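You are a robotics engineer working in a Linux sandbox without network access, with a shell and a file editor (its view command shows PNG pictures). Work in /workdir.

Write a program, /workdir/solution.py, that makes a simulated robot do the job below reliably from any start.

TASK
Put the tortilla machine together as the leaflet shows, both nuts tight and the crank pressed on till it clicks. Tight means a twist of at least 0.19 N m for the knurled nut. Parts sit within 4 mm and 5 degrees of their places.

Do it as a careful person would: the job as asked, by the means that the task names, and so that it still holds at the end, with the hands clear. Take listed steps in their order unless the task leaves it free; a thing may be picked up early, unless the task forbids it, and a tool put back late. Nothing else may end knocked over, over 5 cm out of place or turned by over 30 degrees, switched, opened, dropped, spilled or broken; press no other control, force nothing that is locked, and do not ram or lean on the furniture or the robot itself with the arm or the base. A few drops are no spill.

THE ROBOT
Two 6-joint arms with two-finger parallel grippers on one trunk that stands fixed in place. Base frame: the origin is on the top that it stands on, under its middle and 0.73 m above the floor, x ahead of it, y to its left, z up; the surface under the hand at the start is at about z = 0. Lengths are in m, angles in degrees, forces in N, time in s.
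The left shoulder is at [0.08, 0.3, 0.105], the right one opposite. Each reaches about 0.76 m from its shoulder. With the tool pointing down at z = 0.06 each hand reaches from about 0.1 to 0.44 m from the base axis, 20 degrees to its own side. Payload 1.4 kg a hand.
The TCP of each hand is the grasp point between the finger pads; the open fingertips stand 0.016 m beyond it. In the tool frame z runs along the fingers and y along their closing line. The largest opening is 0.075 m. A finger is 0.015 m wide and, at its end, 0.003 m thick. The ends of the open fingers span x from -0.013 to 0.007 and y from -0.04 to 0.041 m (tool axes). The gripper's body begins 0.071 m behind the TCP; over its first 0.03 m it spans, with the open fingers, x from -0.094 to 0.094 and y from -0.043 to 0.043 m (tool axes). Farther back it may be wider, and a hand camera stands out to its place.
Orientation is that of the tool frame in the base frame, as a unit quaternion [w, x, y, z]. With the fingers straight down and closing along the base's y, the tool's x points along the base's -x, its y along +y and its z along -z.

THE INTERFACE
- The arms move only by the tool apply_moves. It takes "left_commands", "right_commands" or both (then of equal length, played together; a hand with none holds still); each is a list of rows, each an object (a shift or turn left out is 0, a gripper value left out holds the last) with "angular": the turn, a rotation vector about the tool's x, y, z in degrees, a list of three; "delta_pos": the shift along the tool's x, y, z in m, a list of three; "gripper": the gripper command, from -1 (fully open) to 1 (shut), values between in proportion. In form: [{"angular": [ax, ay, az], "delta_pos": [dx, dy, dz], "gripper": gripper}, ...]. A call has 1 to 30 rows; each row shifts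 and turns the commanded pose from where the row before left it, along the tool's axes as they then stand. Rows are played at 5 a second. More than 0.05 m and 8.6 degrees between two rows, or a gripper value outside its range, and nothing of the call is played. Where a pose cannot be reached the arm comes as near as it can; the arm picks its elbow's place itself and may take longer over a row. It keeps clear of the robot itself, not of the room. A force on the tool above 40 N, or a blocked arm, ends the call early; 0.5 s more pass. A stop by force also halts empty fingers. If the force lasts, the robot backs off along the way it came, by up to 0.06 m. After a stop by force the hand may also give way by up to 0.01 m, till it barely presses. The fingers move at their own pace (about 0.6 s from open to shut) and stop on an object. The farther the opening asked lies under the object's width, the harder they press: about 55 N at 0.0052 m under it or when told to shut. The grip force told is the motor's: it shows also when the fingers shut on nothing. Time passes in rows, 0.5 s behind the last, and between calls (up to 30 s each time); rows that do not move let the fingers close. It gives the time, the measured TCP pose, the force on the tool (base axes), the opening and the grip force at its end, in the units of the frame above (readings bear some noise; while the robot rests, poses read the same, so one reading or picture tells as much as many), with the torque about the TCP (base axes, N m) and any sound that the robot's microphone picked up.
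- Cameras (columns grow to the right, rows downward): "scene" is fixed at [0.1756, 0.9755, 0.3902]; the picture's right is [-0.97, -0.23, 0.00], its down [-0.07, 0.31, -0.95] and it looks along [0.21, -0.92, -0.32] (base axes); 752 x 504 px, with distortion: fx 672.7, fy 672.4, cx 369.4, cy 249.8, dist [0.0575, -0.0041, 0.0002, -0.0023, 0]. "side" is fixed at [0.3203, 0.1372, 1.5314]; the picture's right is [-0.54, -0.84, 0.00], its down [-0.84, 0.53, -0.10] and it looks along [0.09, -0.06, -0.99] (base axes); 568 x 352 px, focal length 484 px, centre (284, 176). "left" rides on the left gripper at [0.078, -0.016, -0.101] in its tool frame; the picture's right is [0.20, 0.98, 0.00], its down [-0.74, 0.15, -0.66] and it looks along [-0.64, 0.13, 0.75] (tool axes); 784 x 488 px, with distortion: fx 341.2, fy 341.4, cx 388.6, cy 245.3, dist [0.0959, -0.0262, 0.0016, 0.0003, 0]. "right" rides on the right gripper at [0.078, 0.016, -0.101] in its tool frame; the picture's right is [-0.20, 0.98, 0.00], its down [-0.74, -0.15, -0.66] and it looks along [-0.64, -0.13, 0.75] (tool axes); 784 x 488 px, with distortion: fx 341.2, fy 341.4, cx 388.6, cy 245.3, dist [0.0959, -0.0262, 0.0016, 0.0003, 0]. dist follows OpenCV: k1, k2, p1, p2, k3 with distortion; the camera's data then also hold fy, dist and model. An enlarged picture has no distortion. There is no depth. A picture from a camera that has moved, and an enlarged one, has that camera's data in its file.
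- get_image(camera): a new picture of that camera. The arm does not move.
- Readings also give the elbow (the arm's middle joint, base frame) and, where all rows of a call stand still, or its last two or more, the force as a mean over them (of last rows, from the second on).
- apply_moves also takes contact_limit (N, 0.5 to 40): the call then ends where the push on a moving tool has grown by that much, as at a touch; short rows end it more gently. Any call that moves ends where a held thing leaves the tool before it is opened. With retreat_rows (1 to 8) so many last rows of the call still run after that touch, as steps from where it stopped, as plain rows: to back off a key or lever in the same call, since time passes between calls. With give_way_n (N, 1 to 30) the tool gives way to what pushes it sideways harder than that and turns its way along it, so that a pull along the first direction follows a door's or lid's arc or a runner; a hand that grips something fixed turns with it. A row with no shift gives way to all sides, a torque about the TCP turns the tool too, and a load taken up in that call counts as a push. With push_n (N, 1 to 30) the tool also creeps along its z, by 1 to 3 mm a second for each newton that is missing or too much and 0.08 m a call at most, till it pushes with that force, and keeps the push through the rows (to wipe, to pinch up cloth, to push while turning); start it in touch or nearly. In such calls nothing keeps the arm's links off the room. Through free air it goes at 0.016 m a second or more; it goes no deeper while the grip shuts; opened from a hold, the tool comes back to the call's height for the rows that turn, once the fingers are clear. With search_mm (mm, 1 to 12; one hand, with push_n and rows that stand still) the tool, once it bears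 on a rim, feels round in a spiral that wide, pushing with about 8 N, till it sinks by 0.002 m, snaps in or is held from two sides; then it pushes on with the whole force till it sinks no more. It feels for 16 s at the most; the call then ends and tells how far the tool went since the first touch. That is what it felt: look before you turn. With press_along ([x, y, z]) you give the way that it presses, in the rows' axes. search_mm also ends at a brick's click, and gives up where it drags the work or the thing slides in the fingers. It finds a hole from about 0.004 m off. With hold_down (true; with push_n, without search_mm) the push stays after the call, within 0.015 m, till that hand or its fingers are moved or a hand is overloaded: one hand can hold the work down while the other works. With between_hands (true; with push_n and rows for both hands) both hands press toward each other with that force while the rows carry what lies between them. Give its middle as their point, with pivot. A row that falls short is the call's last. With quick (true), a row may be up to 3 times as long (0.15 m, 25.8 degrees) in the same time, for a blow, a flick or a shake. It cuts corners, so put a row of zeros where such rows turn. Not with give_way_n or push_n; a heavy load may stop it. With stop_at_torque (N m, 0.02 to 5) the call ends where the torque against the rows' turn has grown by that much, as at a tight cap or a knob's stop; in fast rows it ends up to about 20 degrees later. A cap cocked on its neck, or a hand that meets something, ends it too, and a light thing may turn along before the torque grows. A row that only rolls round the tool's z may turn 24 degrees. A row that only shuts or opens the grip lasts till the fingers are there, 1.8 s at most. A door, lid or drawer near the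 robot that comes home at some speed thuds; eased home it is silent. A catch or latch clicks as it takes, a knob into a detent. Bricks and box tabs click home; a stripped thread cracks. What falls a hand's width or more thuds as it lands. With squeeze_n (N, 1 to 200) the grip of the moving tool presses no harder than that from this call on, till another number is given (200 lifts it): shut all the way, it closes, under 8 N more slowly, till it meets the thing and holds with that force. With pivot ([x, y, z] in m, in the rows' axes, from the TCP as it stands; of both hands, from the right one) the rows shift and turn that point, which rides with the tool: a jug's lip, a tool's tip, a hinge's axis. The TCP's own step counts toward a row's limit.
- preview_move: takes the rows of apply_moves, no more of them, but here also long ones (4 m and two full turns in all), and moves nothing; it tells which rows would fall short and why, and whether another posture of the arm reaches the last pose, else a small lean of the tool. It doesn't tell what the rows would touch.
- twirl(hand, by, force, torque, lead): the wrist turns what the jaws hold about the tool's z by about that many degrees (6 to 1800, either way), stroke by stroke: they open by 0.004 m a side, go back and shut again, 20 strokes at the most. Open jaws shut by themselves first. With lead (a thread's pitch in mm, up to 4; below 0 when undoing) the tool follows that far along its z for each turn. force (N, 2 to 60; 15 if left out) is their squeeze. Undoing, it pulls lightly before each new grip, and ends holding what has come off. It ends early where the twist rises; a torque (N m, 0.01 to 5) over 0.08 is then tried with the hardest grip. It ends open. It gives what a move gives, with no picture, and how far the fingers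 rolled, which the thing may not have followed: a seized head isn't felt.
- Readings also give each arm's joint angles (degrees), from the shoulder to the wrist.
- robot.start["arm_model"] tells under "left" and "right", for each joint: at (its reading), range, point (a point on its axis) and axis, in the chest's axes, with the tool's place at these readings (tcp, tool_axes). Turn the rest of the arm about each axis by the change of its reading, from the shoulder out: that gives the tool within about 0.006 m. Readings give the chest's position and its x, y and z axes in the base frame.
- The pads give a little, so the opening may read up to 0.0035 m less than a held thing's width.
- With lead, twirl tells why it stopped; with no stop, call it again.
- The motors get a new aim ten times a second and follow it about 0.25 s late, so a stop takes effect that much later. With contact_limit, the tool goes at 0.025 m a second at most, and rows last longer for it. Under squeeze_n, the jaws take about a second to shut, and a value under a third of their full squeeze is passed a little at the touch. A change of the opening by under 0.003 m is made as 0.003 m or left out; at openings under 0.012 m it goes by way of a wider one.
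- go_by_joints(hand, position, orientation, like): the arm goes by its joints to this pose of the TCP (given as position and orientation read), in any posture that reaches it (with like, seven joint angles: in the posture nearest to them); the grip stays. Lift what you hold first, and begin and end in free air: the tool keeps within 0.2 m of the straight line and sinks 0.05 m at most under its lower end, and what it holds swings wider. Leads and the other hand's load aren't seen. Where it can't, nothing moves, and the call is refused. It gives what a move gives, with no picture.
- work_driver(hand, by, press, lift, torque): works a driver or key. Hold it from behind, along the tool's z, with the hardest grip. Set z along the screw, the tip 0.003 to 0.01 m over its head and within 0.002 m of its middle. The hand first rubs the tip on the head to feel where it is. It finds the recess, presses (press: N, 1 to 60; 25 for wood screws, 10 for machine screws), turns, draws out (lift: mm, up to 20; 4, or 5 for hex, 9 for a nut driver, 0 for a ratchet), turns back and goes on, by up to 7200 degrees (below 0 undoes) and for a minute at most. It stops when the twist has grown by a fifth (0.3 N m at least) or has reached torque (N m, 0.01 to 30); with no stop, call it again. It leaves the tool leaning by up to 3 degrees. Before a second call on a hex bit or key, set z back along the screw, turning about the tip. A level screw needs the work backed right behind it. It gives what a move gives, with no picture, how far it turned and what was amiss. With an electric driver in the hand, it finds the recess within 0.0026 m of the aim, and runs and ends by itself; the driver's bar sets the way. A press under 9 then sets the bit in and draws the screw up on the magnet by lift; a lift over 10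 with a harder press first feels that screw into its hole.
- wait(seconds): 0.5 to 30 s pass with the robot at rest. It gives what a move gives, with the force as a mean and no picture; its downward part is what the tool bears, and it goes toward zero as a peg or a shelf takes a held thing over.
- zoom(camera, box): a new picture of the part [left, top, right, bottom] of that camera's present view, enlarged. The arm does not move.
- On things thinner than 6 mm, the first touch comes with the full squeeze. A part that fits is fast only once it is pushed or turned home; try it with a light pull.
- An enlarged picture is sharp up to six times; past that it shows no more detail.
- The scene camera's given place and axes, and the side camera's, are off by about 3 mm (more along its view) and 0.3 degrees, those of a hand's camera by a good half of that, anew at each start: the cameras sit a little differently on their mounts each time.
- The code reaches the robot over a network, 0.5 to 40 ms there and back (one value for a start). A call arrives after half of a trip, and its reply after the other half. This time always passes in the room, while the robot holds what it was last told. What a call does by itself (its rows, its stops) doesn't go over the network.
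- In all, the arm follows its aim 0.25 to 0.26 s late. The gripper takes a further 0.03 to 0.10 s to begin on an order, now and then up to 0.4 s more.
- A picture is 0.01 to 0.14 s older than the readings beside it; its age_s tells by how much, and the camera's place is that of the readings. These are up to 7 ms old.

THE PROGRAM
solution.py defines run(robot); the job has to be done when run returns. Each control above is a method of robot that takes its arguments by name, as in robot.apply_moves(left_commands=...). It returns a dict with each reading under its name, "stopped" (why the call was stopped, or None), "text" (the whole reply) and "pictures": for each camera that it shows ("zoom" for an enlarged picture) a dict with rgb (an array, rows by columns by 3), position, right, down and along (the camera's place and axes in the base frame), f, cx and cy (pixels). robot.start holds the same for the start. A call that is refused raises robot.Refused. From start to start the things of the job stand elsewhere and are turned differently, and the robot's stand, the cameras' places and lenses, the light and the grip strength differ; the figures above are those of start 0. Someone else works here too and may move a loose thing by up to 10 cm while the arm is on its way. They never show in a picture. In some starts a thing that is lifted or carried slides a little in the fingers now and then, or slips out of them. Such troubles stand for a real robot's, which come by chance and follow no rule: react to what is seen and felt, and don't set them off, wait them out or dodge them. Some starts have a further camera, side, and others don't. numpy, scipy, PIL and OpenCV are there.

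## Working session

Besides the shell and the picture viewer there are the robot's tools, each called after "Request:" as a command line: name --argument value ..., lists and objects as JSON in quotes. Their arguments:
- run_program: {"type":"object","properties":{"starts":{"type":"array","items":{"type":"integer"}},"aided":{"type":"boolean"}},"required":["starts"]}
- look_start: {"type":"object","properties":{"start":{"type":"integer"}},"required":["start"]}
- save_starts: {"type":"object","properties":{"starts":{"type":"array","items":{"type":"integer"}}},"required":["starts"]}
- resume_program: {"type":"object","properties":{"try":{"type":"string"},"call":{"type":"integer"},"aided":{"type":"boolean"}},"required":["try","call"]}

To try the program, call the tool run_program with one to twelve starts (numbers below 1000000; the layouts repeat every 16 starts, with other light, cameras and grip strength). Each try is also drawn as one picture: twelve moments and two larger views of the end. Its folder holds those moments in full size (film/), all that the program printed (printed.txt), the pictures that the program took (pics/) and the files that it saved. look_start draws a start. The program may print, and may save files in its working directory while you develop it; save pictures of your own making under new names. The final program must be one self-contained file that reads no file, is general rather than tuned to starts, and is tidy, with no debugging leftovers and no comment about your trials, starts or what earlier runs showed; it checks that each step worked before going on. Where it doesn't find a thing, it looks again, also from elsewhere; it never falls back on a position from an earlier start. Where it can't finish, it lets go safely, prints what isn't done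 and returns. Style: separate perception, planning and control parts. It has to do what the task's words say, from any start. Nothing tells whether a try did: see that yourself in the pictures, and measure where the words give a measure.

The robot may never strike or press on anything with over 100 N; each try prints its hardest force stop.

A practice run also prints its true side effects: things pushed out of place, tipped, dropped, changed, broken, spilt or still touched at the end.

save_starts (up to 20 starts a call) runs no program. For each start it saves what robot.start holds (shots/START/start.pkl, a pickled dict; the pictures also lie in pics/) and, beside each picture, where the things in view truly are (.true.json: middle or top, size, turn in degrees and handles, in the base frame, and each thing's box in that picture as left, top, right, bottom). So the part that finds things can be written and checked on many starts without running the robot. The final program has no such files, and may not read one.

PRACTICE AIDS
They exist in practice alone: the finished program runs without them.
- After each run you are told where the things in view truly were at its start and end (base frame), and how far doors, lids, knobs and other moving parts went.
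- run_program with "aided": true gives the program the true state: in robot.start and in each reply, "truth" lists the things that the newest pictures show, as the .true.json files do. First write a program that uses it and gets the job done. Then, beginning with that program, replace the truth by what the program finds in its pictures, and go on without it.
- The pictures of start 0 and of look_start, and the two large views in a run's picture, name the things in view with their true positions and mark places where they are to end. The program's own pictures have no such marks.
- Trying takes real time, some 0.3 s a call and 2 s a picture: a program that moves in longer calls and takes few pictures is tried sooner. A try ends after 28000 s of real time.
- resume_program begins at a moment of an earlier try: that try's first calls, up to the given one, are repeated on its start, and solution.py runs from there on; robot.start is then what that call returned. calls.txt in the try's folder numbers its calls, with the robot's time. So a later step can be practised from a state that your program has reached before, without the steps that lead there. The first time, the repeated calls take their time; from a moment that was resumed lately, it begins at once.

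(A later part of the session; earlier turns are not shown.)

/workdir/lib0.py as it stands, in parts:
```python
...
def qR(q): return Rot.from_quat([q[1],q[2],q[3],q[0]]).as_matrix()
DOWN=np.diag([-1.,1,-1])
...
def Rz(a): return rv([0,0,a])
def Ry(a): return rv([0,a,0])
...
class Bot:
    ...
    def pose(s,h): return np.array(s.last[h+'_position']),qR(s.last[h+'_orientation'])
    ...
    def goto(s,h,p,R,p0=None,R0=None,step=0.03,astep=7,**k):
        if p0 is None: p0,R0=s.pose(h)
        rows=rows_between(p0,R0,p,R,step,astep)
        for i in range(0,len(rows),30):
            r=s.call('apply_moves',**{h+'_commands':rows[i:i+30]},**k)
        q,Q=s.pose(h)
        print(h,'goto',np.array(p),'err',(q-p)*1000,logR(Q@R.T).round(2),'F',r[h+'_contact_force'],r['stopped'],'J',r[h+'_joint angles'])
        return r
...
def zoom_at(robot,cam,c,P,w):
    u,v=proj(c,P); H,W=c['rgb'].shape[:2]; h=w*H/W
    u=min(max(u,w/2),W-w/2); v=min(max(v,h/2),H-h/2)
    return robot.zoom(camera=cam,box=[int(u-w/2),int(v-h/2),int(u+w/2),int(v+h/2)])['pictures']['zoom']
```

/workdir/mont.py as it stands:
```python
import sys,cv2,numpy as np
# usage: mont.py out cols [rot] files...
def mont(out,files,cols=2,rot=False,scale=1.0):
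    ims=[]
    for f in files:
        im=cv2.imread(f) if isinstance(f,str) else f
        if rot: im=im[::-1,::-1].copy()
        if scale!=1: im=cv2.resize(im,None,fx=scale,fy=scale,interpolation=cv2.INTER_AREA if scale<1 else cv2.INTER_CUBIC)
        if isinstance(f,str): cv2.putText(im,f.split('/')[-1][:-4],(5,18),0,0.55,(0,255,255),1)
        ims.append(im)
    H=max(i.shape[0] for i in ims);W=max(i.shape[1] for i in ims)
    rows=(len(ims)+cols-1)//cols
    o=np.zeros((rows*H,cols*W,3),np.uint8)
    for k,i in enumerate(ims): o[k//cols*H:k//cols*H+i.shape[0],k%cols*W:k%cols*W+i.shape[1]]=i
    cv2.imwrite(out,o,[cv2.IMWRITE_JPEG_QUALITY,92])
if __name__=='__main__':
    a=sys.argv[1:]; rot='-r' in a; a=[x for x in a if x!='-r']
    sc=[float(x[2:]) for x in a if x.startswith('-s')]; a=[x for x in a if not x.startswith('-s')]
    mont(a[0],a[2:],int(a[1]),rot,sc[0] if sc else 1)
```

View /workdir/v/a.jpg

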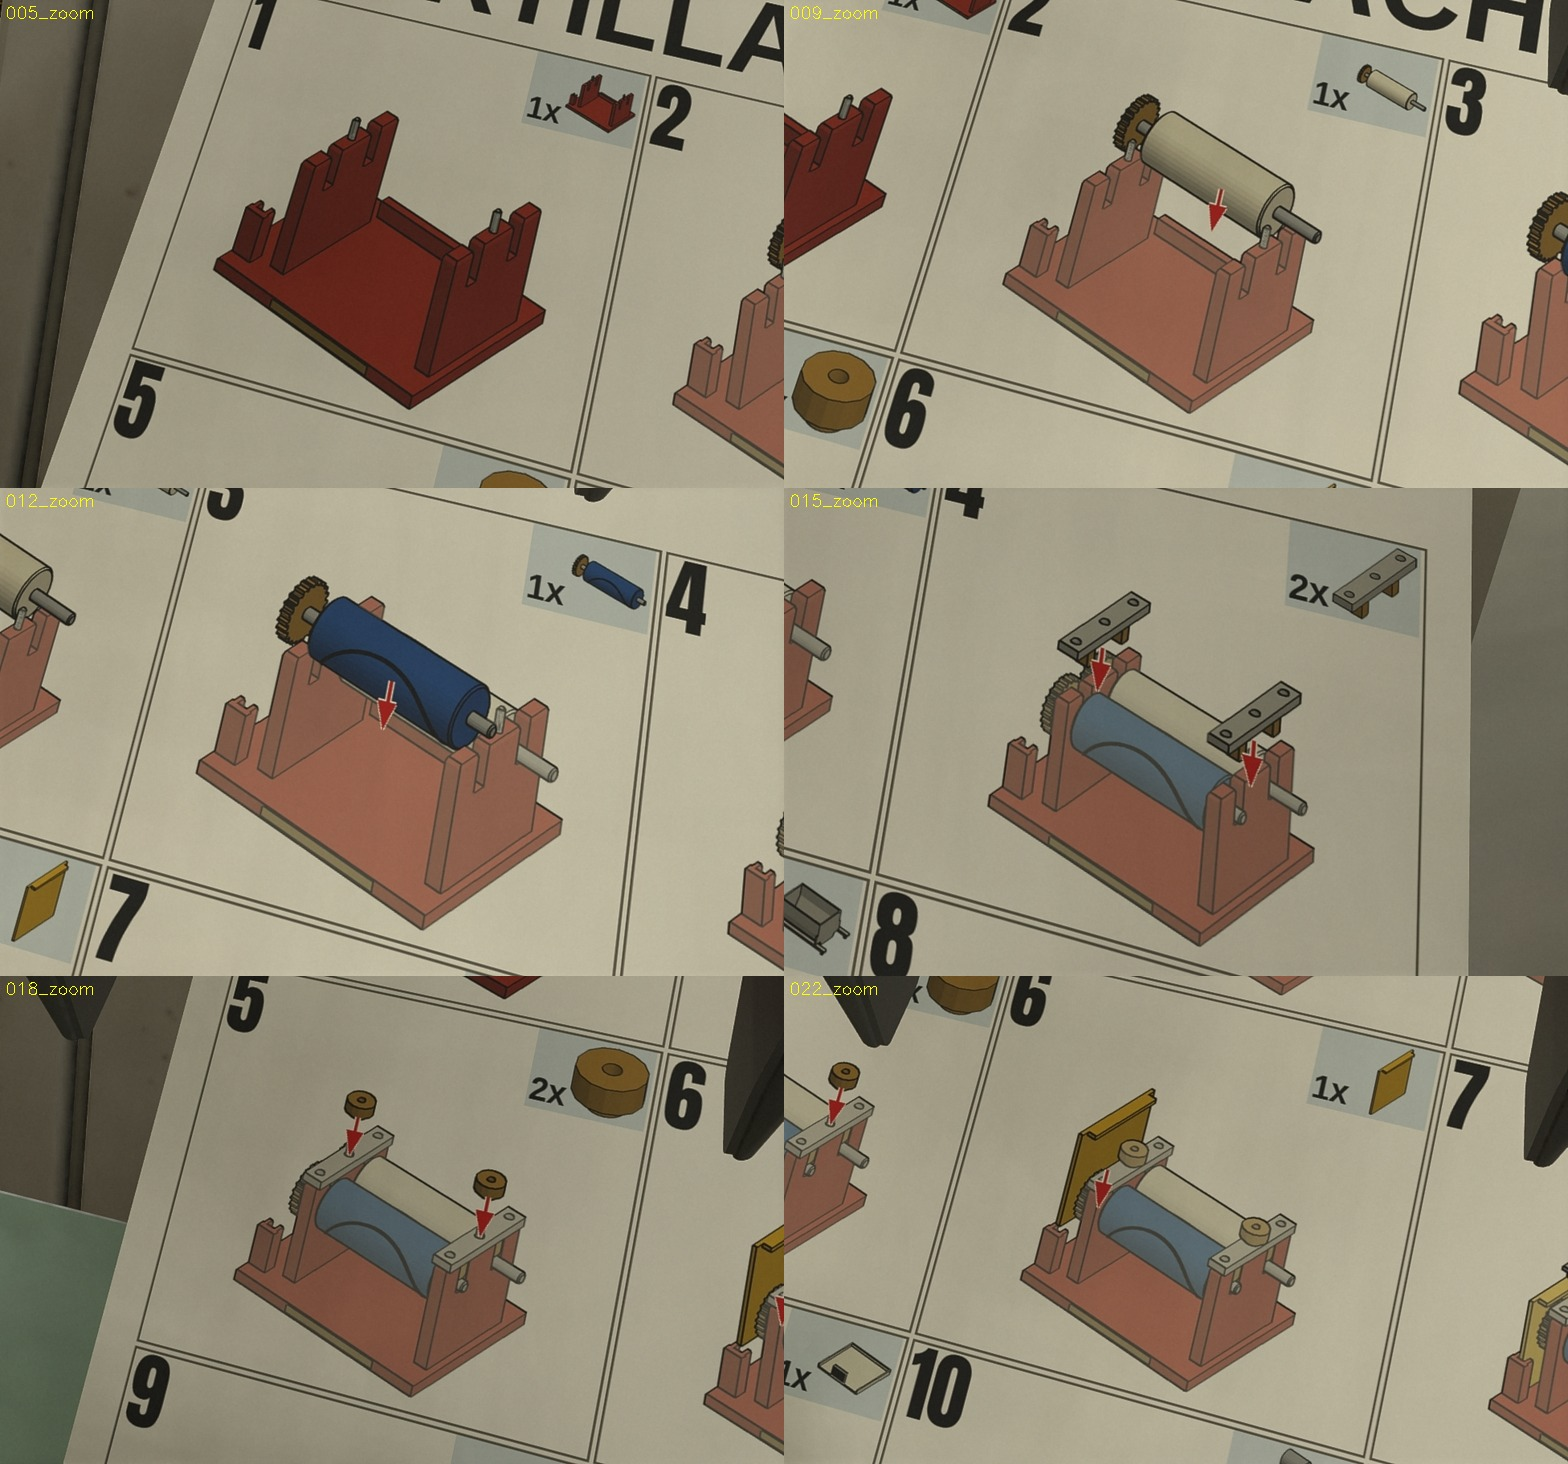

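View /workdir/v/b.jpg

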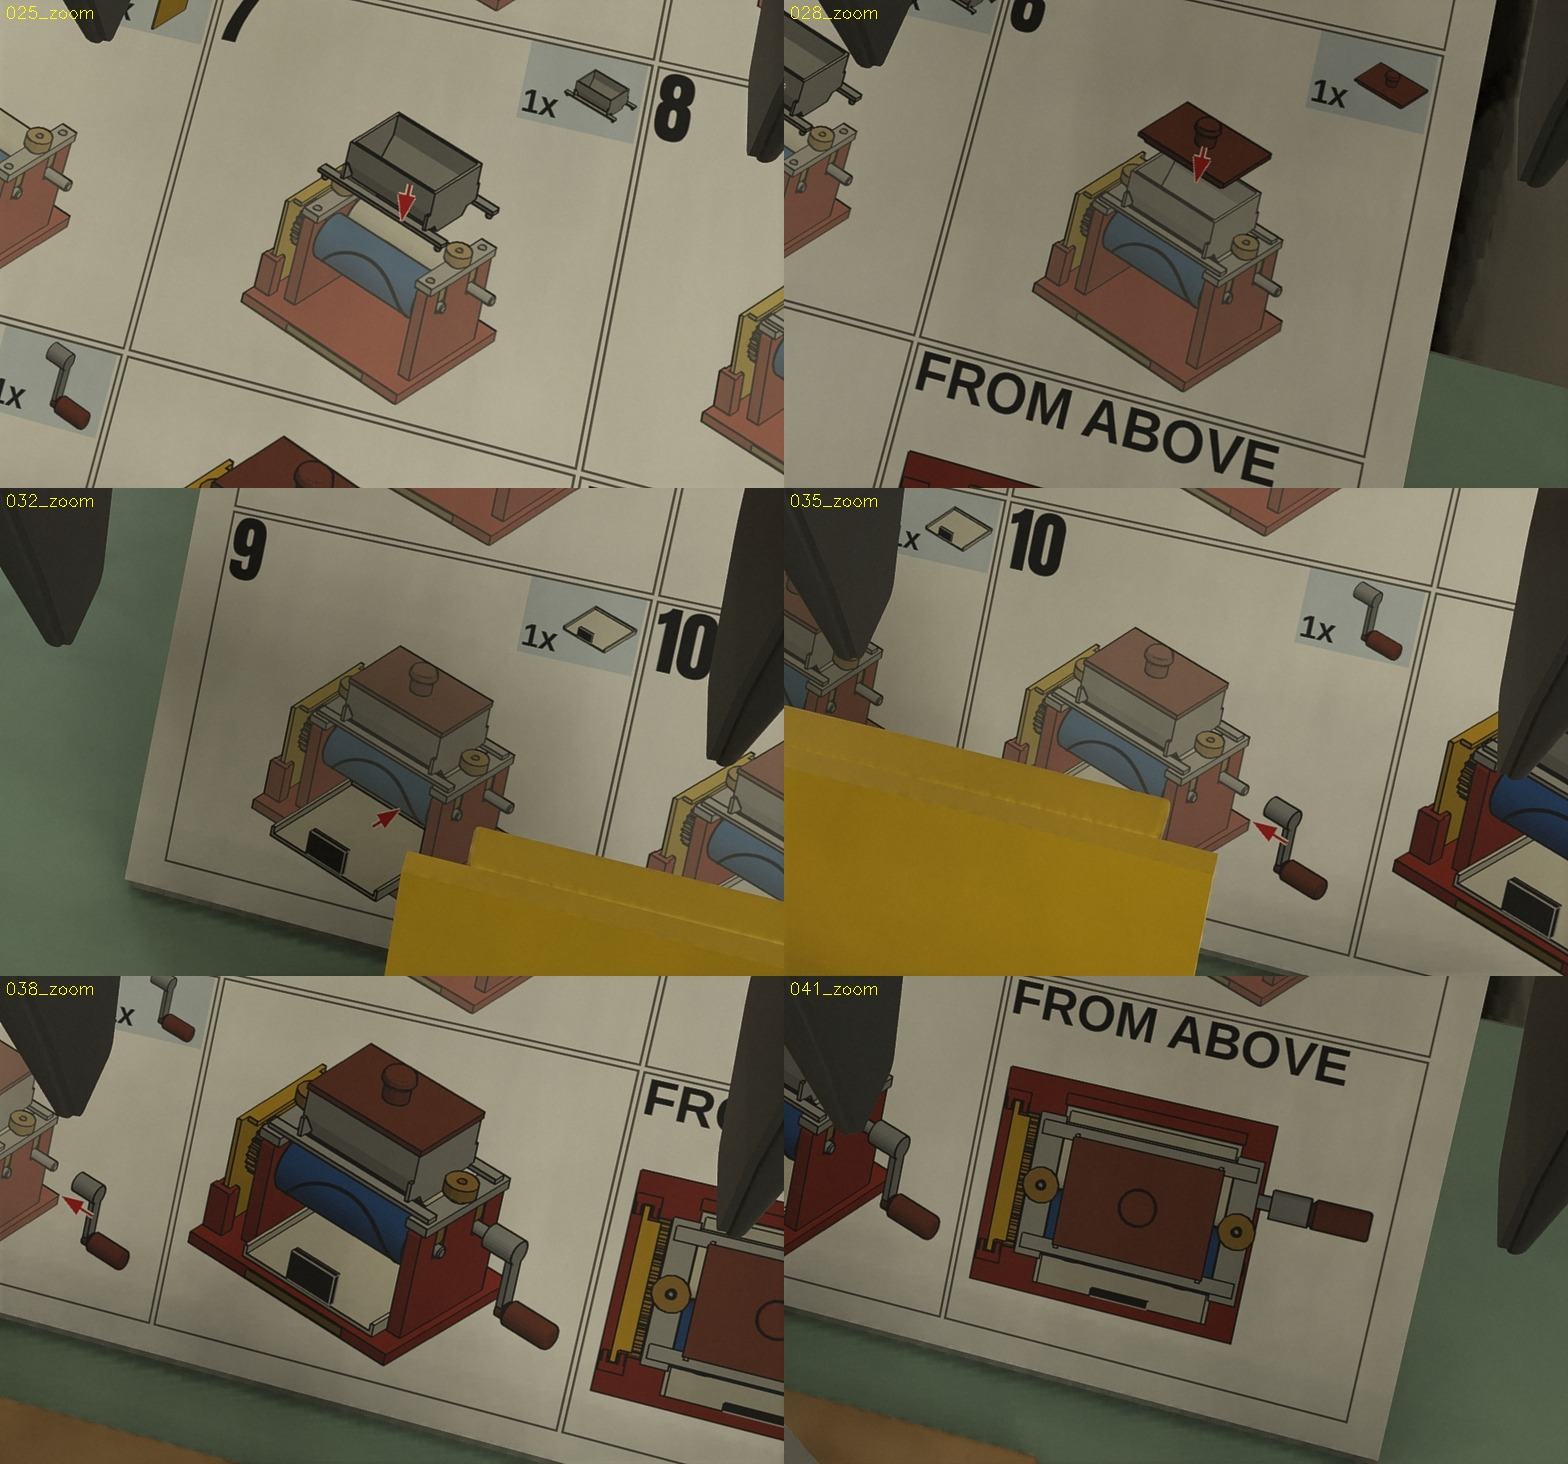

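```bash
cd /workdir; cat > kin0.py <<'E'
import numpy as np,pickle
from lib0 import *
def axrot(a,t):
    K=np.array([[0,-a[2],a[1]],[a[2],0,-a[0]],[-a[1],a[0],0]]); return np.eye(3)+np.sin(t)*K+(1-np.cos(t))*K@K
for s in (0,3,2):
  d=pickle.load(open(f'shots/{s}/start.pkl','rb'))
  for h in ('left','right'):
    m=d['arm_model'][h]; idx=[0,1,3,4,5,6]
    at=np.radians(m['at'])[idx]; P=np.array(m['point'])[idx]; A=np.array(m['axis'])[idx]
    q=np.radians([0,0,90,0,90,0])
    R=np.eye(3);t=np.zeros(3)
    print(s,h)
    for i in range(6):
        a=A[i]/np.linalg.norm(A[i])
        if s==0: print('  ',(R@P[i]+t),R@a)
        Ri=axrot(a,q[i]-at[i]); t=t+R@(P[i]-Ri@P[i]); R=R@Ri
    print('  tcp',R@m['tcp']+t,(R@np.array(m['tool_axes']).T).T.ravel())
E
python3 kin0.py
```

```text
0 left
   [ 0.06    0.3    -0.0409] [ 0.  0. -1.]
   [0.08 0.3  0.  ] [0.0001 1.     0.    ]
   [0.08  0.3   0.264] [ 0.0001  1.     -0.    ]
   [0.325  0.2999 0.324 ] [0.0001 1.     0.    ]
   [0.399  0.2999 0.3635] [-0.0001 -0.      1.    ]
   [0.4343 0.3    0.3239] [-1.  0. -0.]
  tcp [0.5653 0.3    0.28  ] [ 0.      0.     -1.      0.      1.      0.0001  1.     -0.      0.    ]
0 right
   [ 0.06   -0.3    -0.0409] [0. 0. 1.]
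   [ 0.08   -0.2999  0.    ] [0.0001 1.     0.    ]
   [ 0.0799 -0.3     0.264 ] [ 0.0001  1.     -0.    ]
   [ 0.325 -0.3    0.324] [ 0.0001  1.     -0.    ]
   [ 0.399  -0.3001  0.3635] [ 0.0002 -0.     -1.    ]
   [ 0.4343 -0.3     0.324 ] [ 1.     -0.0001  0.0001]
  tcp [ 0.5653 -0.3     0.2801] [ 0.0001  0.0001 -1.      0.0001  1.      0.0001  1.     -0.0001  0.0001]
3 left
  tcp [0.5653 0.3    0.28  ] [ 0. -0. -1.  0.  1. -0.  1. -0.  0.]
3 right
  tcp [ 0.5652 -0.3     0.2799] [-0.      0.     -1.      0.0001  1.     -0.0001  1.     -0.0001 -0.    ]
2 left
  tcp [0.5653 0.3    0.28  ] [-0.0002 -0.0001 -1.     -0.      1.     -0.0001  1.      0.     -0.0002]
2 right
  tcp [ 0.5653 -0.3     0.28  ] [ 0.      0.0001 -1.      0.      1.      0.0001  1.     -0.0001  0.    ]
```

```bash
cd /workdir; cat >> lib0.py <<'E'
LIM=np.array([[-148,148],[-88,118],[2,175],[-88,88],[2,178],[-118,118.]])
def ik(h,p,R):
    sg=1 if h=='left' else -1
    W=np.asarray(p)-0.1663*R[:,2]-0.044*R[:,0]-[0.06,0.3*sg,0.105]
    yaw=np.arctan2(W[1],W[0]); Rl=Rz(-np.degrees(yaw))@R
    z=Rl[:,2]; a4=np.arctan2(-z[2],z[0]); s5=np.arcsin(np.clip(z[1],-1,1))
    r=np.hypot(W[0],W[1])-0.02-0.074*np.cos(a4); hh=W[2]+0.074*np.sin(a4)
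    L1,L2=0.264,np.hypot(0.245,0.06); D=np.hypot(r,hh)
    c=(L1*L1+D*D-L2*L2)/(2*L1*D)
    if abs(c)>=1: return None
    q2=np.arctan2(r,hh)-np.arccos(c)
    er,eh=r-L1*np.sin(q2),hh-L1*np.cos(q2)
    a3=np.arctan2(-eh,er)+np.arctan2(0.06,0.245)
    M=(Ry(np.degrees(a4))@Rz(np.degrees(s5))@Ry(90)@np.diag([1,1,1])).T@Rl
    q6=np.arctan2(M[1,0],M[0,0])
    return np.degrees([-sg*yaw,q2,a3-q2+np.pi/2,a4-a3,np.pi/2+sg*s5,-sg*q6])
def margin(h,p,R):
    q=ik(h,p,R)
    if q is None: return -99
    return min((q-LIM[:,0]).min(),(LIM[:,1]-q).min())
CAMP={'left':np.array([0.078,-0.016,-0.101]),'right':np.array([0.078,0.016,-0.101])}
def tool_R(yaw,pitch,roll=0):
    return Rz(yaw)@Ry(-pitch)@DOWN@Rz(roll)
def view_pose(h,target,yaw,pitch,dist,roll=0,off=18):
    R=tool_R(yaw,pitch,roll); sg=1 if h=='left' else -1
    d=np.array([-np.sin(np.radians(off))*0.98,np.sin(np.radians(off))*0.2*sg,np.cos(np.radians(off))])
    return np.array(target)-R@(CAMP[h]+d*dist),R
E
python3 - <<'E'
from lib0 import *
import pickle
for s in (0,2):
  d=pickle.load(open(f'shots/{s}/start.pkl','rb'))
  for h in ('left','right'):
    print(ik(h,d[h+'_position'],qR(d[h+'_orientation'])),d[h+'_joint angles'])
print(ik('left',[0.42,0.4,0.29],Ry(-55)@DOWN),[-21.5, -9.3, 0.0, 89.2, 46.8, 72.6, -12.9])
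print(ik('right',[0.42,-0.4,0.29],Ry(-55)@DOWN))
# reach with vertical tool
for z in (0.02,0.06,0.1,0.125,0.14,0.16,0.2,0.25):
    print(z,[ (pit,[round(float(f(rs)),3) for f in (min,max)] if (rs:=[r for r in np.arange(0.05,0.8,0.005) if margin('left',[0.06+r,0.3,z],tool_R(0,pit))>2]) else None) for pit in (0,10,20,30,45)])
E
```

```text
[ 0.3582 25.7255 76.4589 79.303  89.647   0.3536] [0.3, 25.8, 0.0, 76.5, 79.3, 89.7, 0.3]
[11.9702 26.1246 74.1964 81.6323 89.8222 11.8526] [11.9, 26.2, 0.0, 74.0, 81.8, 89.8, 11.8]
[-58.0603  22.4863  81.305   75.8205  90.2436 -57.7174] [-58.0, 22.4, 0.0, 81.4, 75.8, 90.3, -57.6]
[ 0.3708 26.569  73.6819 81.6947 89.6437  0.3648] [0.4, 26.6, 0.0, 73.6, 81.8, 89.7, 0.4]
[-21.8797  -9.1834  89.4927  46.7274  72.2259 -12.9713] [-21.5, -9.3, 0.0, 89.2, 46.8, 72.6, -12.9]
[-21.8797  -9.1834  89.4927  46.7274  72.2259 -12.9713]
0.02 [(0, [0.05, 0.46]), (10, [0.05, 0.505]), (20, [0.05, 0.55]), (30, [0.06, 0.595]), (45, [0.13, 0.66])]
0.06 [(0, [0.05, 0.44]), (10, [0.05, 0.49]), (20, [0.05, 0.535]), (30, [0.05, 0.58]), (45, [0.11, 0.65])]
0.1 [(0, [0.05, 0.405]), (10, [0.05, 0.47]), (20, [0.05, 0.52]), (30, [0.05, 0.565]), (45, [0.09, 0.635])]
0.125 [(0, [0.08, 0.37]), (10, [0.065, 0.445]), (20, [0.055, 0.505]), (30, [0.05, 0.55]), (45, [0.09, 0.625])]
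0.14 [(0, [0.1, 0.345]), (10, [0.08, 0.43]), (20, [0.065, 0.495]), (30, [0.055, 0.545]), (45, [0.09, 0.615])]
0.16 [(0, [0.15, 0.3]), (10, [0.105, 0.41]), (20, [0.08, 0.48]), (30, [0.065, 0.53]), (45, [0.09, 0.605])]
0.2 [(0, None), (10, [0.185, 0.325]), (20, [0.125, 0.435]), (30, [0.09, 0.5]), (45, [0.09, 0.58])]
0.25 [(0, None), (10, None), (20, [0.24, 0.32]), (30, [0.145, 0.45]), (45, [0.09, 0.54])]
```

```bash
cd /workdir; cat >> lib0.py <<'E'
def safe_move(b,h,p,R,zs=0.24,**k):
    """via a high tilted pose"""
    sg=1 if h=='left' else -1
    p0,R0=b.pose(h)
    def high(p,R):
        d=p[:2]-[0.06,0.3*sg]; yaw=np.degrees(np.arctan2(d[1],d[0])); r=np.clip(np.linalg.norm(d),0.22,0.42)
        return np.array([0.06+r*np.cos(np.radians(yaw)),0.3*sg+r*np.sin(np.radians(yaw)),zs]),tool_R(yaw,35)
    if np.linalg.norm(p-p0)>0.08:
        b.goto(h,*high(p0,R0)); b.goto(h,*high(p,R))
    return b.goto(h,p,R,**k)
def shots(b,h,target,views,w=260,zmin=0.15,extra=()):
    sg=1 if h=='left' else -1
    for yaw,pitch,dist,roll in views:
        p,R=view_pose(h,target,yaw,pitch,dist,roll)
        if margin(h,p,R)<3 or p[2]<zmin: print('skip',h,yaw,pitch,dist,roll,p,ik(h,p,R)); continue
        safe_move(b,h,p,R)
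        c=b.r.get_image(camera=h)['pictures'][h]
        z=zoom_at(b.r,h,c,target,w)
        b.pics.append((h,b.last,c,z))
E
cat > solution.py <<'E'
import sys,os
sys.path.insert(0,'/workdir')
from lib0 import *
def run(robot):
    b=Bot(robot); b.pics=[]
    F=[0.325,0.045,0.06]
    shots(b,'left',F,[(-44,10,0.24,0),(-44,30,0.26,0),(-10,20,0.26,0),(-70,30,0.26,0),(-90,35,0.26,0),(-44,20,0.26,70),(-44,20,0.26,-70),(-44,15,0.25,105),(-44,15,0.25,-105),(-20,35,0.27,30),(-60,45,0.28,0)],w=330,zmin=0.16)
    safe_move(b,'left',np.array([0.3,0.4,0.24]),tool_R(20,35))
    shots(b,'right',F,[(52,20,0.25,0),(52,35,0.27,0),(15,30,0.26,0),(80,35,0.26,0),(52,25,0.26,70),(52,25,0.26,-70),(52,25,0.25,105),(52,25,0.25,-105),(60,50,0.28,0)],w=330,zmin=0.16)
    pickle.dump(b.pics,open('pics.pkl','wb'))
E
```

```text
(no output)
```

Request:
run_program --starts '[8]'

```text
start 8: the program ran to its end; ended at 68 s after 69 calls; force stops 0; side effects: none; picture: runs/007_start8/film.png
truly, at the start (base frame, m): tortilla machine frame middle [0.325, 0.045, 0.062], turned -90.0 degrees; white roller middle [0.375, 0.353, 0.035], turned -180.0 degrees; blue roller middle [0.295, 0.364, 0.035], turned -180.0 degrees; bearing bar middle [0.44, 0.24, 0.022], turned -90.0 degrees; bearing bar middle [0.44, 0.188, 0.022], turned -90.0 degrees; gear guard middle [0.469, 0.385, 0.058], turned 0.0 degrees; dough hopper middle [0.475, -0.177, 0.034], turned -95.0 degrees; hopper lid middle [0.506, -0.371, 0.025], turned -35.0 degrees; tortilla slide middle [0.349, -0.159, 0.023], turned -95.0 degrees; knurled nut middle [0.345, 0.2, 0.016], turned -90.0 degrees; knurled nut middle [0.289, 0.2, 0.016], turned -90.0 degrees; machine crank middle [0.338, -0.316, 0.018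], turned -5.0 degrees; parts board middle [0.38, 0.315, 0.02], turned -90.0 degrees; parts board middle [0.399, -0.239, 0.004], turned -95.0 degrees; tortilla machine leaflet middle [0.625, 0.3, 0.133], turned -90.0 degrees; glass cloth middle [0.665, -0.192, 0.151], its own corners [[0.763, -0.255, 0.049], [0.587, -0.117, 0.047], [0.576, -0.129, 0.05], [0.745, -0.27, 0.05]], 13% lying open
truly, at the end (base frame, m): tortilla machine frame middle [0.325, 0.045, 0.062], turned -90.0 degrees; white roller middle [0.375, 0.353, 0.035], turned -180.0 degrees; blue roller middle [0.295, 0.364, 0.035], turned -180.0 degrees; bearing bar middle [0.44, 0.24, 0.022], turned -90.0 degrees; bearing bar middle [0.44, 0.188, 0.022], turned -90.0 degrees; gear guard middle [0.469, 0.385, 0.058], turned 0.0 degrees; dough hopper middle [0.475, -0.177, 0.034], turned -95.0 degrees; hopper lid middle [0.506, -0.371, 0.025], turned -35.0 degrees; tortilla slide middle [0.349, -0.159, 0.023], turned -95.0 degrees; knurled nut middle [0.345, 0.2, 0.016], turned -90.0 degrees; knurled nut middle [0.289, 0.2, 0.016], turned -90.0 degrees; machine crank middle [0.338, -0.316, 0.018], turned -5.0 degrees; parts board middle [0.38, 0.315, 0.02], turned -90.0 degrees; parts board middle [0.399, -0.239, 0.004], turned -95.0 degrees; tortilla machine leaflet middle [0.625, 0.3, 0.133], turned -90.0 degrees; glass cloth middle [0.665, -0.192, 0.151], its own corners [[0.763, -0.255, 0.049], [0.587, -0.117, 0.047], [0.576, -0.129, 0.05], [0.745, -0.27, 0.05]], 13% lying open
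truly, parts that move: second towel arm turns from 0 (shut) to 122 (open) degrees: 77 at the start, 77 to 77 on the way, 77 at the end; lowest towel arm turns from 0 (shut) to 122 (open) degrees: 42 at the start, 42 to 42 on the way, 42 at the end
  2.9225] [-0.2  -0.03  0.23] F [0.4, -1.7, 1.2] None J [25.3, -31.3, 0.0, 123.7, 47.8, 66.3, -25.7]
left goto [0.2642 0.149  0.24  ] err [-2.4  1.9 -4.7] [-0.08 -0.2  -0.33] F [-0.7, 2.3, -3.7] None J [36.3, -22.2, 0.0, 100.8, 66.3, 89.7, -0.4]
left goto [0.3  0.4  0.24] err [-0.2 -2.3  2.4] [ 0.03  0.39 -0.34] F [0.3, 1.2, 2.1] None J [-22.0, -19.4, 0.0, 97.0, 67.8, 90.4, 0.1]
left goto [0.3  0.4  0.24] err [1.2 0.8 2.6] [ 0.28 -0.09  0.62] F [0.0, 0.1, -0.1] None J [-23.1, -19.5, 0.0, 97.3, 67.0, 88.8, -2.1]
right goto [ 0.3869 -0.2208  0.24  ] err [ 1.8 -1.3 -0.2] [-0.    0.32 -0.36] F [2.9, 0.3, 3.3] None J [13.3, -3.7, 0.0, 85.6, 63.3, 90.0, 0.1]
right goto [0.298  0.0095 0.24  ] err [-3.0598 -0.6982 -0.1   ] [ 0.17 -0.37  0.09] F [-2.7, -2.9, -3.2] None J [52.9, 6.7, 0.0, 75.2, 62.7, 90.4, 0.2]
right goto [0.298  0.0095 0.1893] err [-1.1598  1.2018 -0.0998] [-0.1  -0.19  0.26] F [0.2, 1.8, 1.1] None J [52.8, 19.8, 0.0, 66.3, 73.9, 90.3, 0.4]
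right goto [ 0.2675 -0.0274  0.1855] err [1.4528 1.0205 0.5482] [-0.2   0.45  0.02] F [2.2, 1.8, 3.5] None J [52.6, -5.4, 0.0, 99.8, 50.9, 90.1, 0.6]
right goto [0.2537 0.026  0.1863] err [-0.52   -1.5719 -0.3088] [ 0.3  -0.02  0.31] F [-2.0, -5.2, -4.9] None J [64.3, 11.7, 0.0, 78.8, 68.5, 112.1, 45.0]
right goto [0.2532 0.0244 0.24  ] err [ 0.2  1.3 -2.1] [-0.51 -0.12 -0.62] F [0.3, 3.3, 1.7] None J [59.7, 5.2, 0.0, 77.0, 63.2, 90.9, 0.7]
right goto [ 0.3103 -0.0382  0.24  ] err [ 1.0418  0.0081 -0.6   ] [ 0.21 -0.    0.1 ] F [-2.9, -1.9, -4.4] None J [46.1, 1.3, 0.0, 81.0, 62.6, 89.7, -0.2]
right goto [ 0.3103 -0.0382  0.1794] err [-0.7582 -0.7919  2.5018] [ 0.25 -0.28  0.31] F [-3.9, -0.5, -2.5] None J [40.2, 1.8, 0.0, 93.0, 56.7, 68.4, -34.5]
right goto [ 0.2863 -0.0034  0.1925] err [ 0.2285  0.8063 -0.5906] [-0.04 -0.02  0.07] F [-2.3, -1.8, -2.0] None J [45.4, 4.5, 0.0, 88.3, 62.4, 87.2, 64.0]
right goto [ 0.2873 -0.0044  0.1924] err [ 1.4085  0.2521 -2.1359] [-0.33  0.53 -0.38] F [3.4, 5.5, 3.1] None J [59.7, 5.2, 0.0, 87.7, 62.9, 93.1, -62.6]
right goto [ 0.2904 -0.0026  0.1835] err [-0.9203  1.1233  0.6244] [-0.28 -0.21  0.43] F [0.2, -0.6, -1.7] None J [44.5, -0.5, 0.0, 97.8, 58.0, 87.0, 97.6]
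right goto [0.2875 0.0009 0.1839] err [ 4.1752 -3.459   1.176 ] [-33.88 -43.74 118.62] F [-1.0, 0.3, 0.1] None J [44.7, -3.5, 0.0, 101.9, 56.7, 86.7, 117.5]
right goto [ 0.2584 -0.0678  0.161 ] err [-0.5743  0.2892  0.4546] [ 0.27  0.39 -0.26] F [1.3, 4.0, 3.9] None J [44.5, -26.9, 0.0, 128.4, 29.5, 78.1, -9.6]
```

```bash
cd /workdir; L=($(ls runs/007_start8/pics/*zoom.png)); echo ${#L[@]}; python3 mont.py v/a.jpg 2 -r ${L[@]:0:6}; python3 mont.py v/b.jpg 2 -r ${L[@]:10:6}; python3 - <<'E'
import os
for f in ('calls.txt','film.png','solution.py'):
    print(f,os.path.getmtime('runs/007_start8/'+f)-os.path.getmtime('runs/007_start8/solution.py'))
E
```

```text
20
calls.txt -1798601807.025367
film.png -1798601807.025367
solution.py 0.0
```

View /workdir/v/a.jpg

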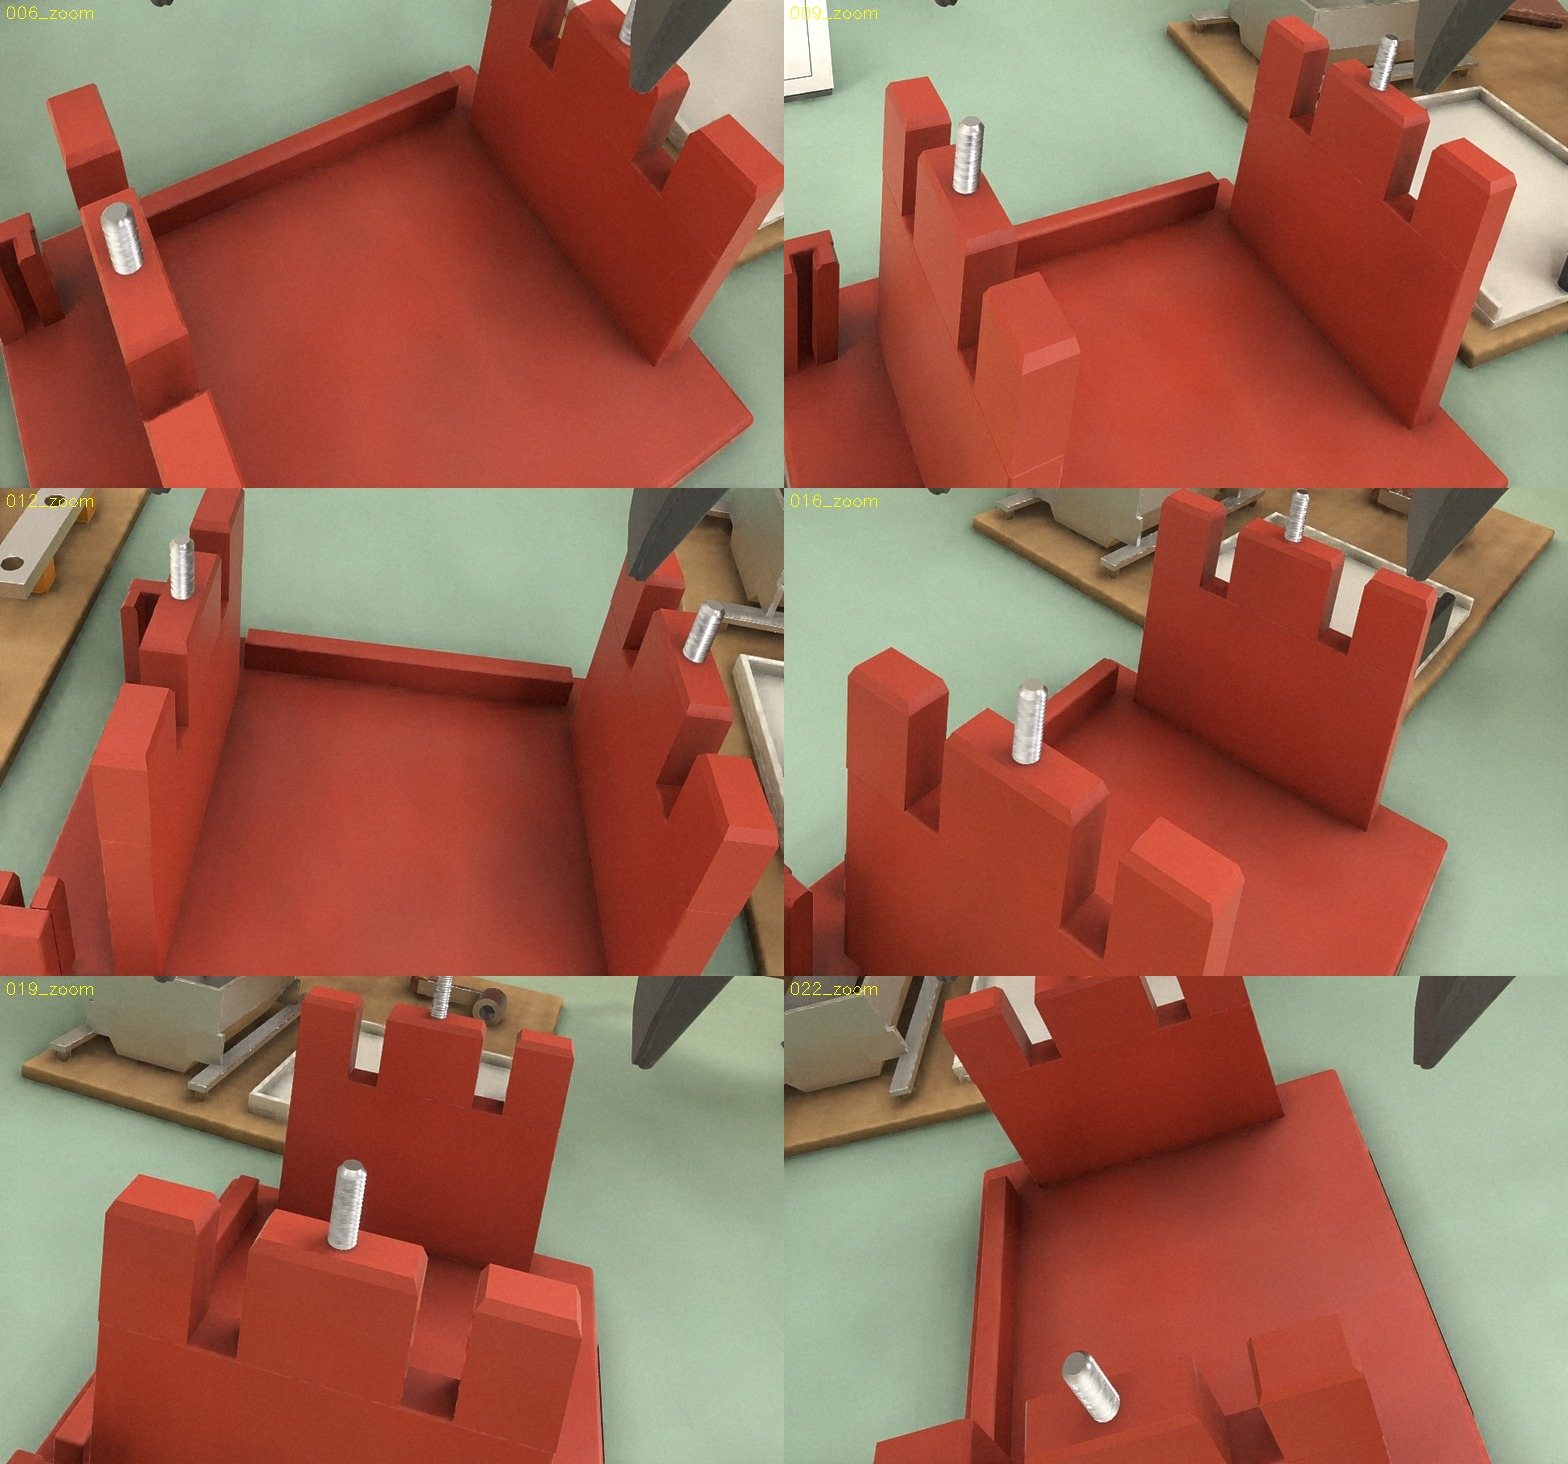

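View /workdir/v/b.jpg

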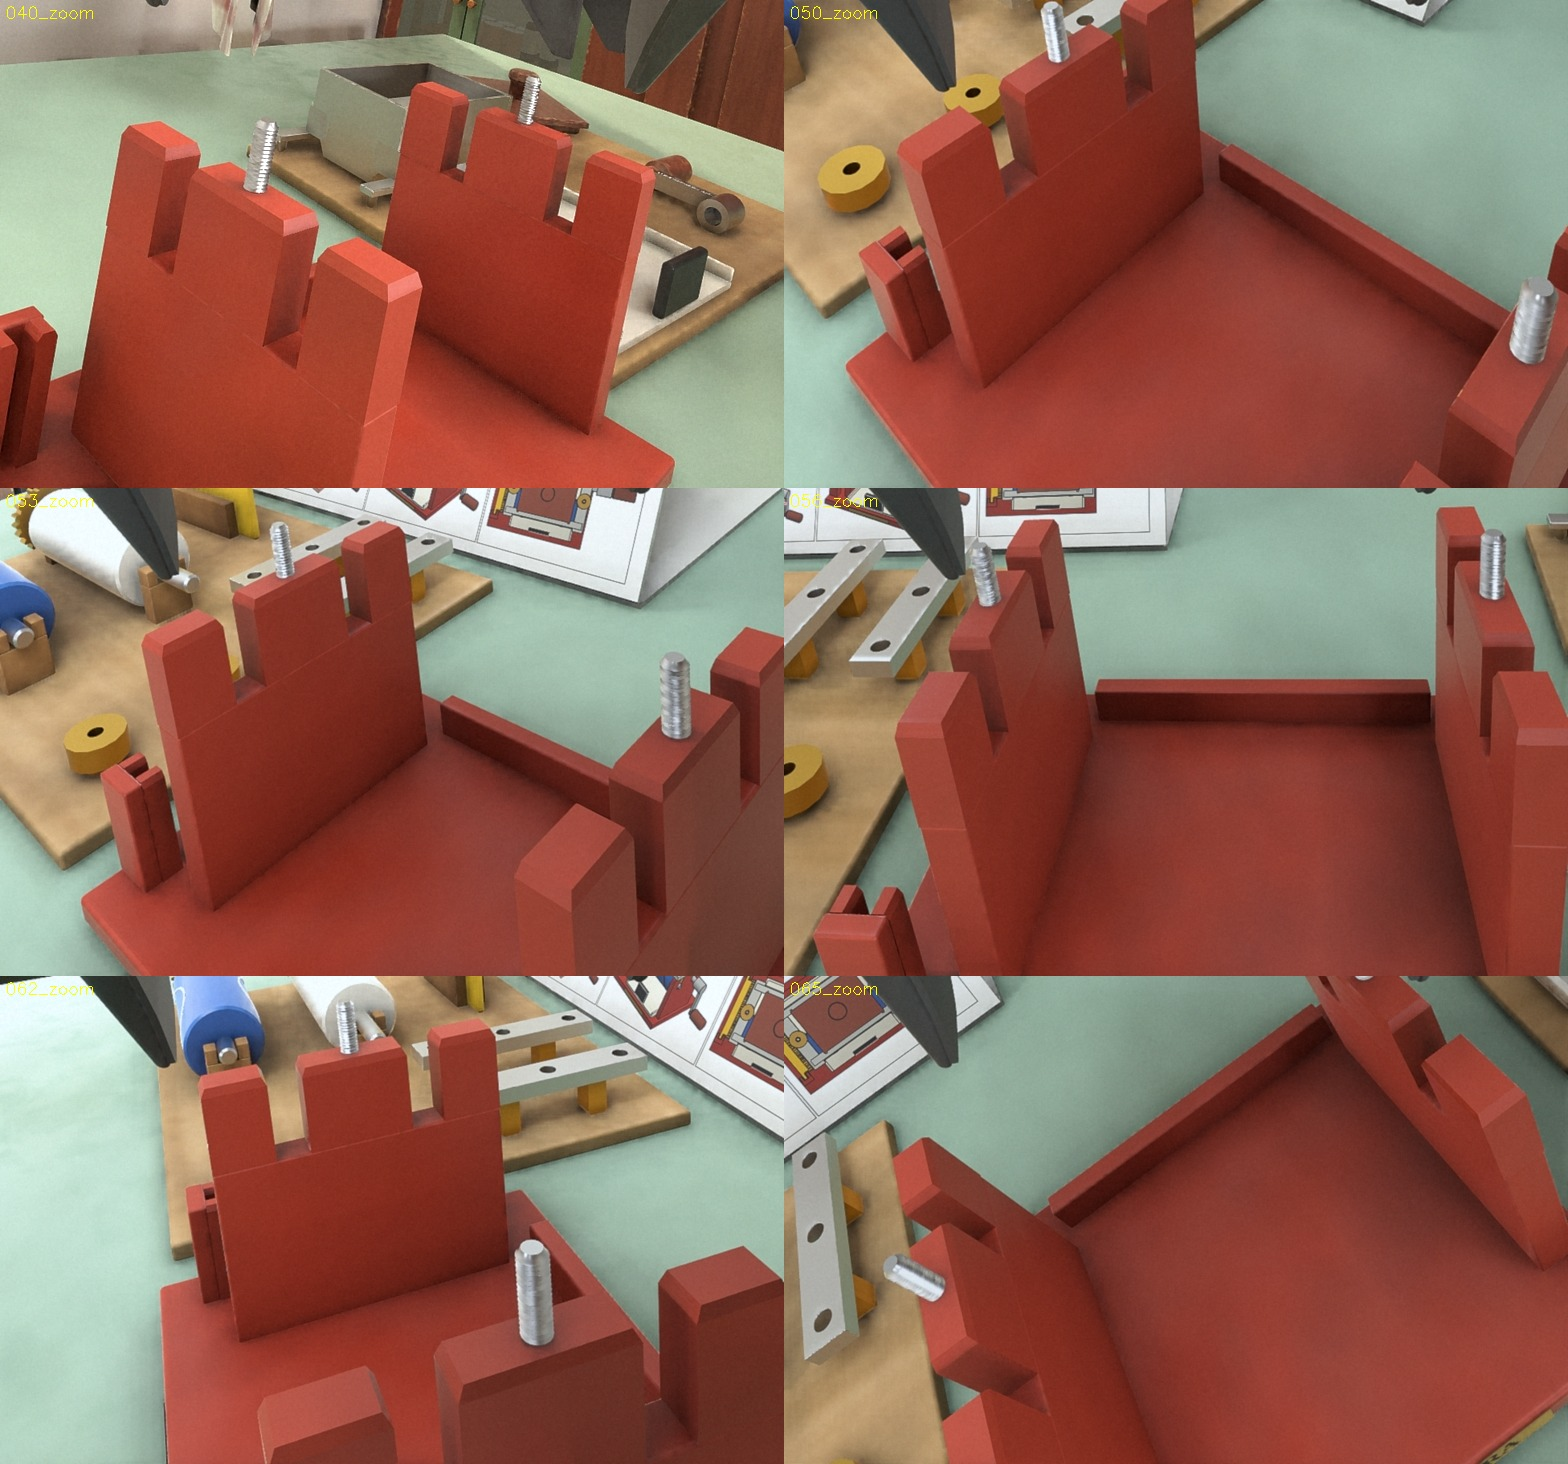

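```bash
cd /workdir; cat > solution.py <<'E'
import sys,os
sys.path.insert(0,'/workdir')
from lib0 import *
import builtins
def run(robot):
    b=Bot(robot); b.pics=[]
    def S(name,h,t,views,w,zmin):
        n=len(b.pics); shots(b,h,t,views,w=w,zmin=zmin)
        for i in range(n,len(b.pics)): b.pics[i]=b.pics[i]+(name,)
    S('rollers','left',[0.335,0.36,0.035],[(10,5,0.24,0),(0,35,0.26,0),(60,30,0.24,0),(-60,25,0.26,0),(10,10,0.24,90),(10,10,0.24,-90)],300,0.14)
    S('guard','left',[0.469,0.385,0.058],[(10,10,0.23,0),(10,40,0.24,0),(60,35,0.24,0),(-40,35,0.24,0),(10,15,0.23,100)],260,0.14)
    S('bars','left',[0.44,0.214,0.02],[(-10,5,0.2,0),(-60,35,0.2,0),(-10,40,0.22,0),(40,30,0.22,0)],230,0.075)
    S('nuts','left',[0.317,0.2,0.016],[(-20,5,0.19,0),(-10,45,0.2,0)],160,0.075)
    safe_move(b,'left',np.array([0.3,0.4,0.24]),tool_R(20,35))
    S('slide','right',[0.349,-0.159,0.015],[(20,5,0.22,0),(20,40,0.24,0),(-30,30,0.22,0),(70,30,0.22,0),(20,10,0.22,100)],300,0.09)
    S('hopper','right',[0.475,-0.177,0.03],[(15,15,0.22,0),(15,45,0.24,0),(-35,35,0.23,0),(60,40,0.23,0),(15,15,0.21,100),(15,15,0.21,-100)],300,0.09)
    S('crank','right',[0.338,-0.316,0.018],[(0,5,0.19,0),(0,45,0.2,0),(-60,40,0.2,0),(60,30,0.2,0),(0,5,0.19,100),(0,5,0.19,-100)],200,0.07)
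    S('lid','right',[0.506,-0.371,0.02],[(-10,20,0.2,0),(-10,55,0.22,0),(-50,40,0.21,0),(30,45,0.21,0)],250,0.07)
    pickle.dump(b.pics,open('pics.pkl','wb'))
    print([p[-1] for p in b.pics])
E
```

```text
(no output)
```

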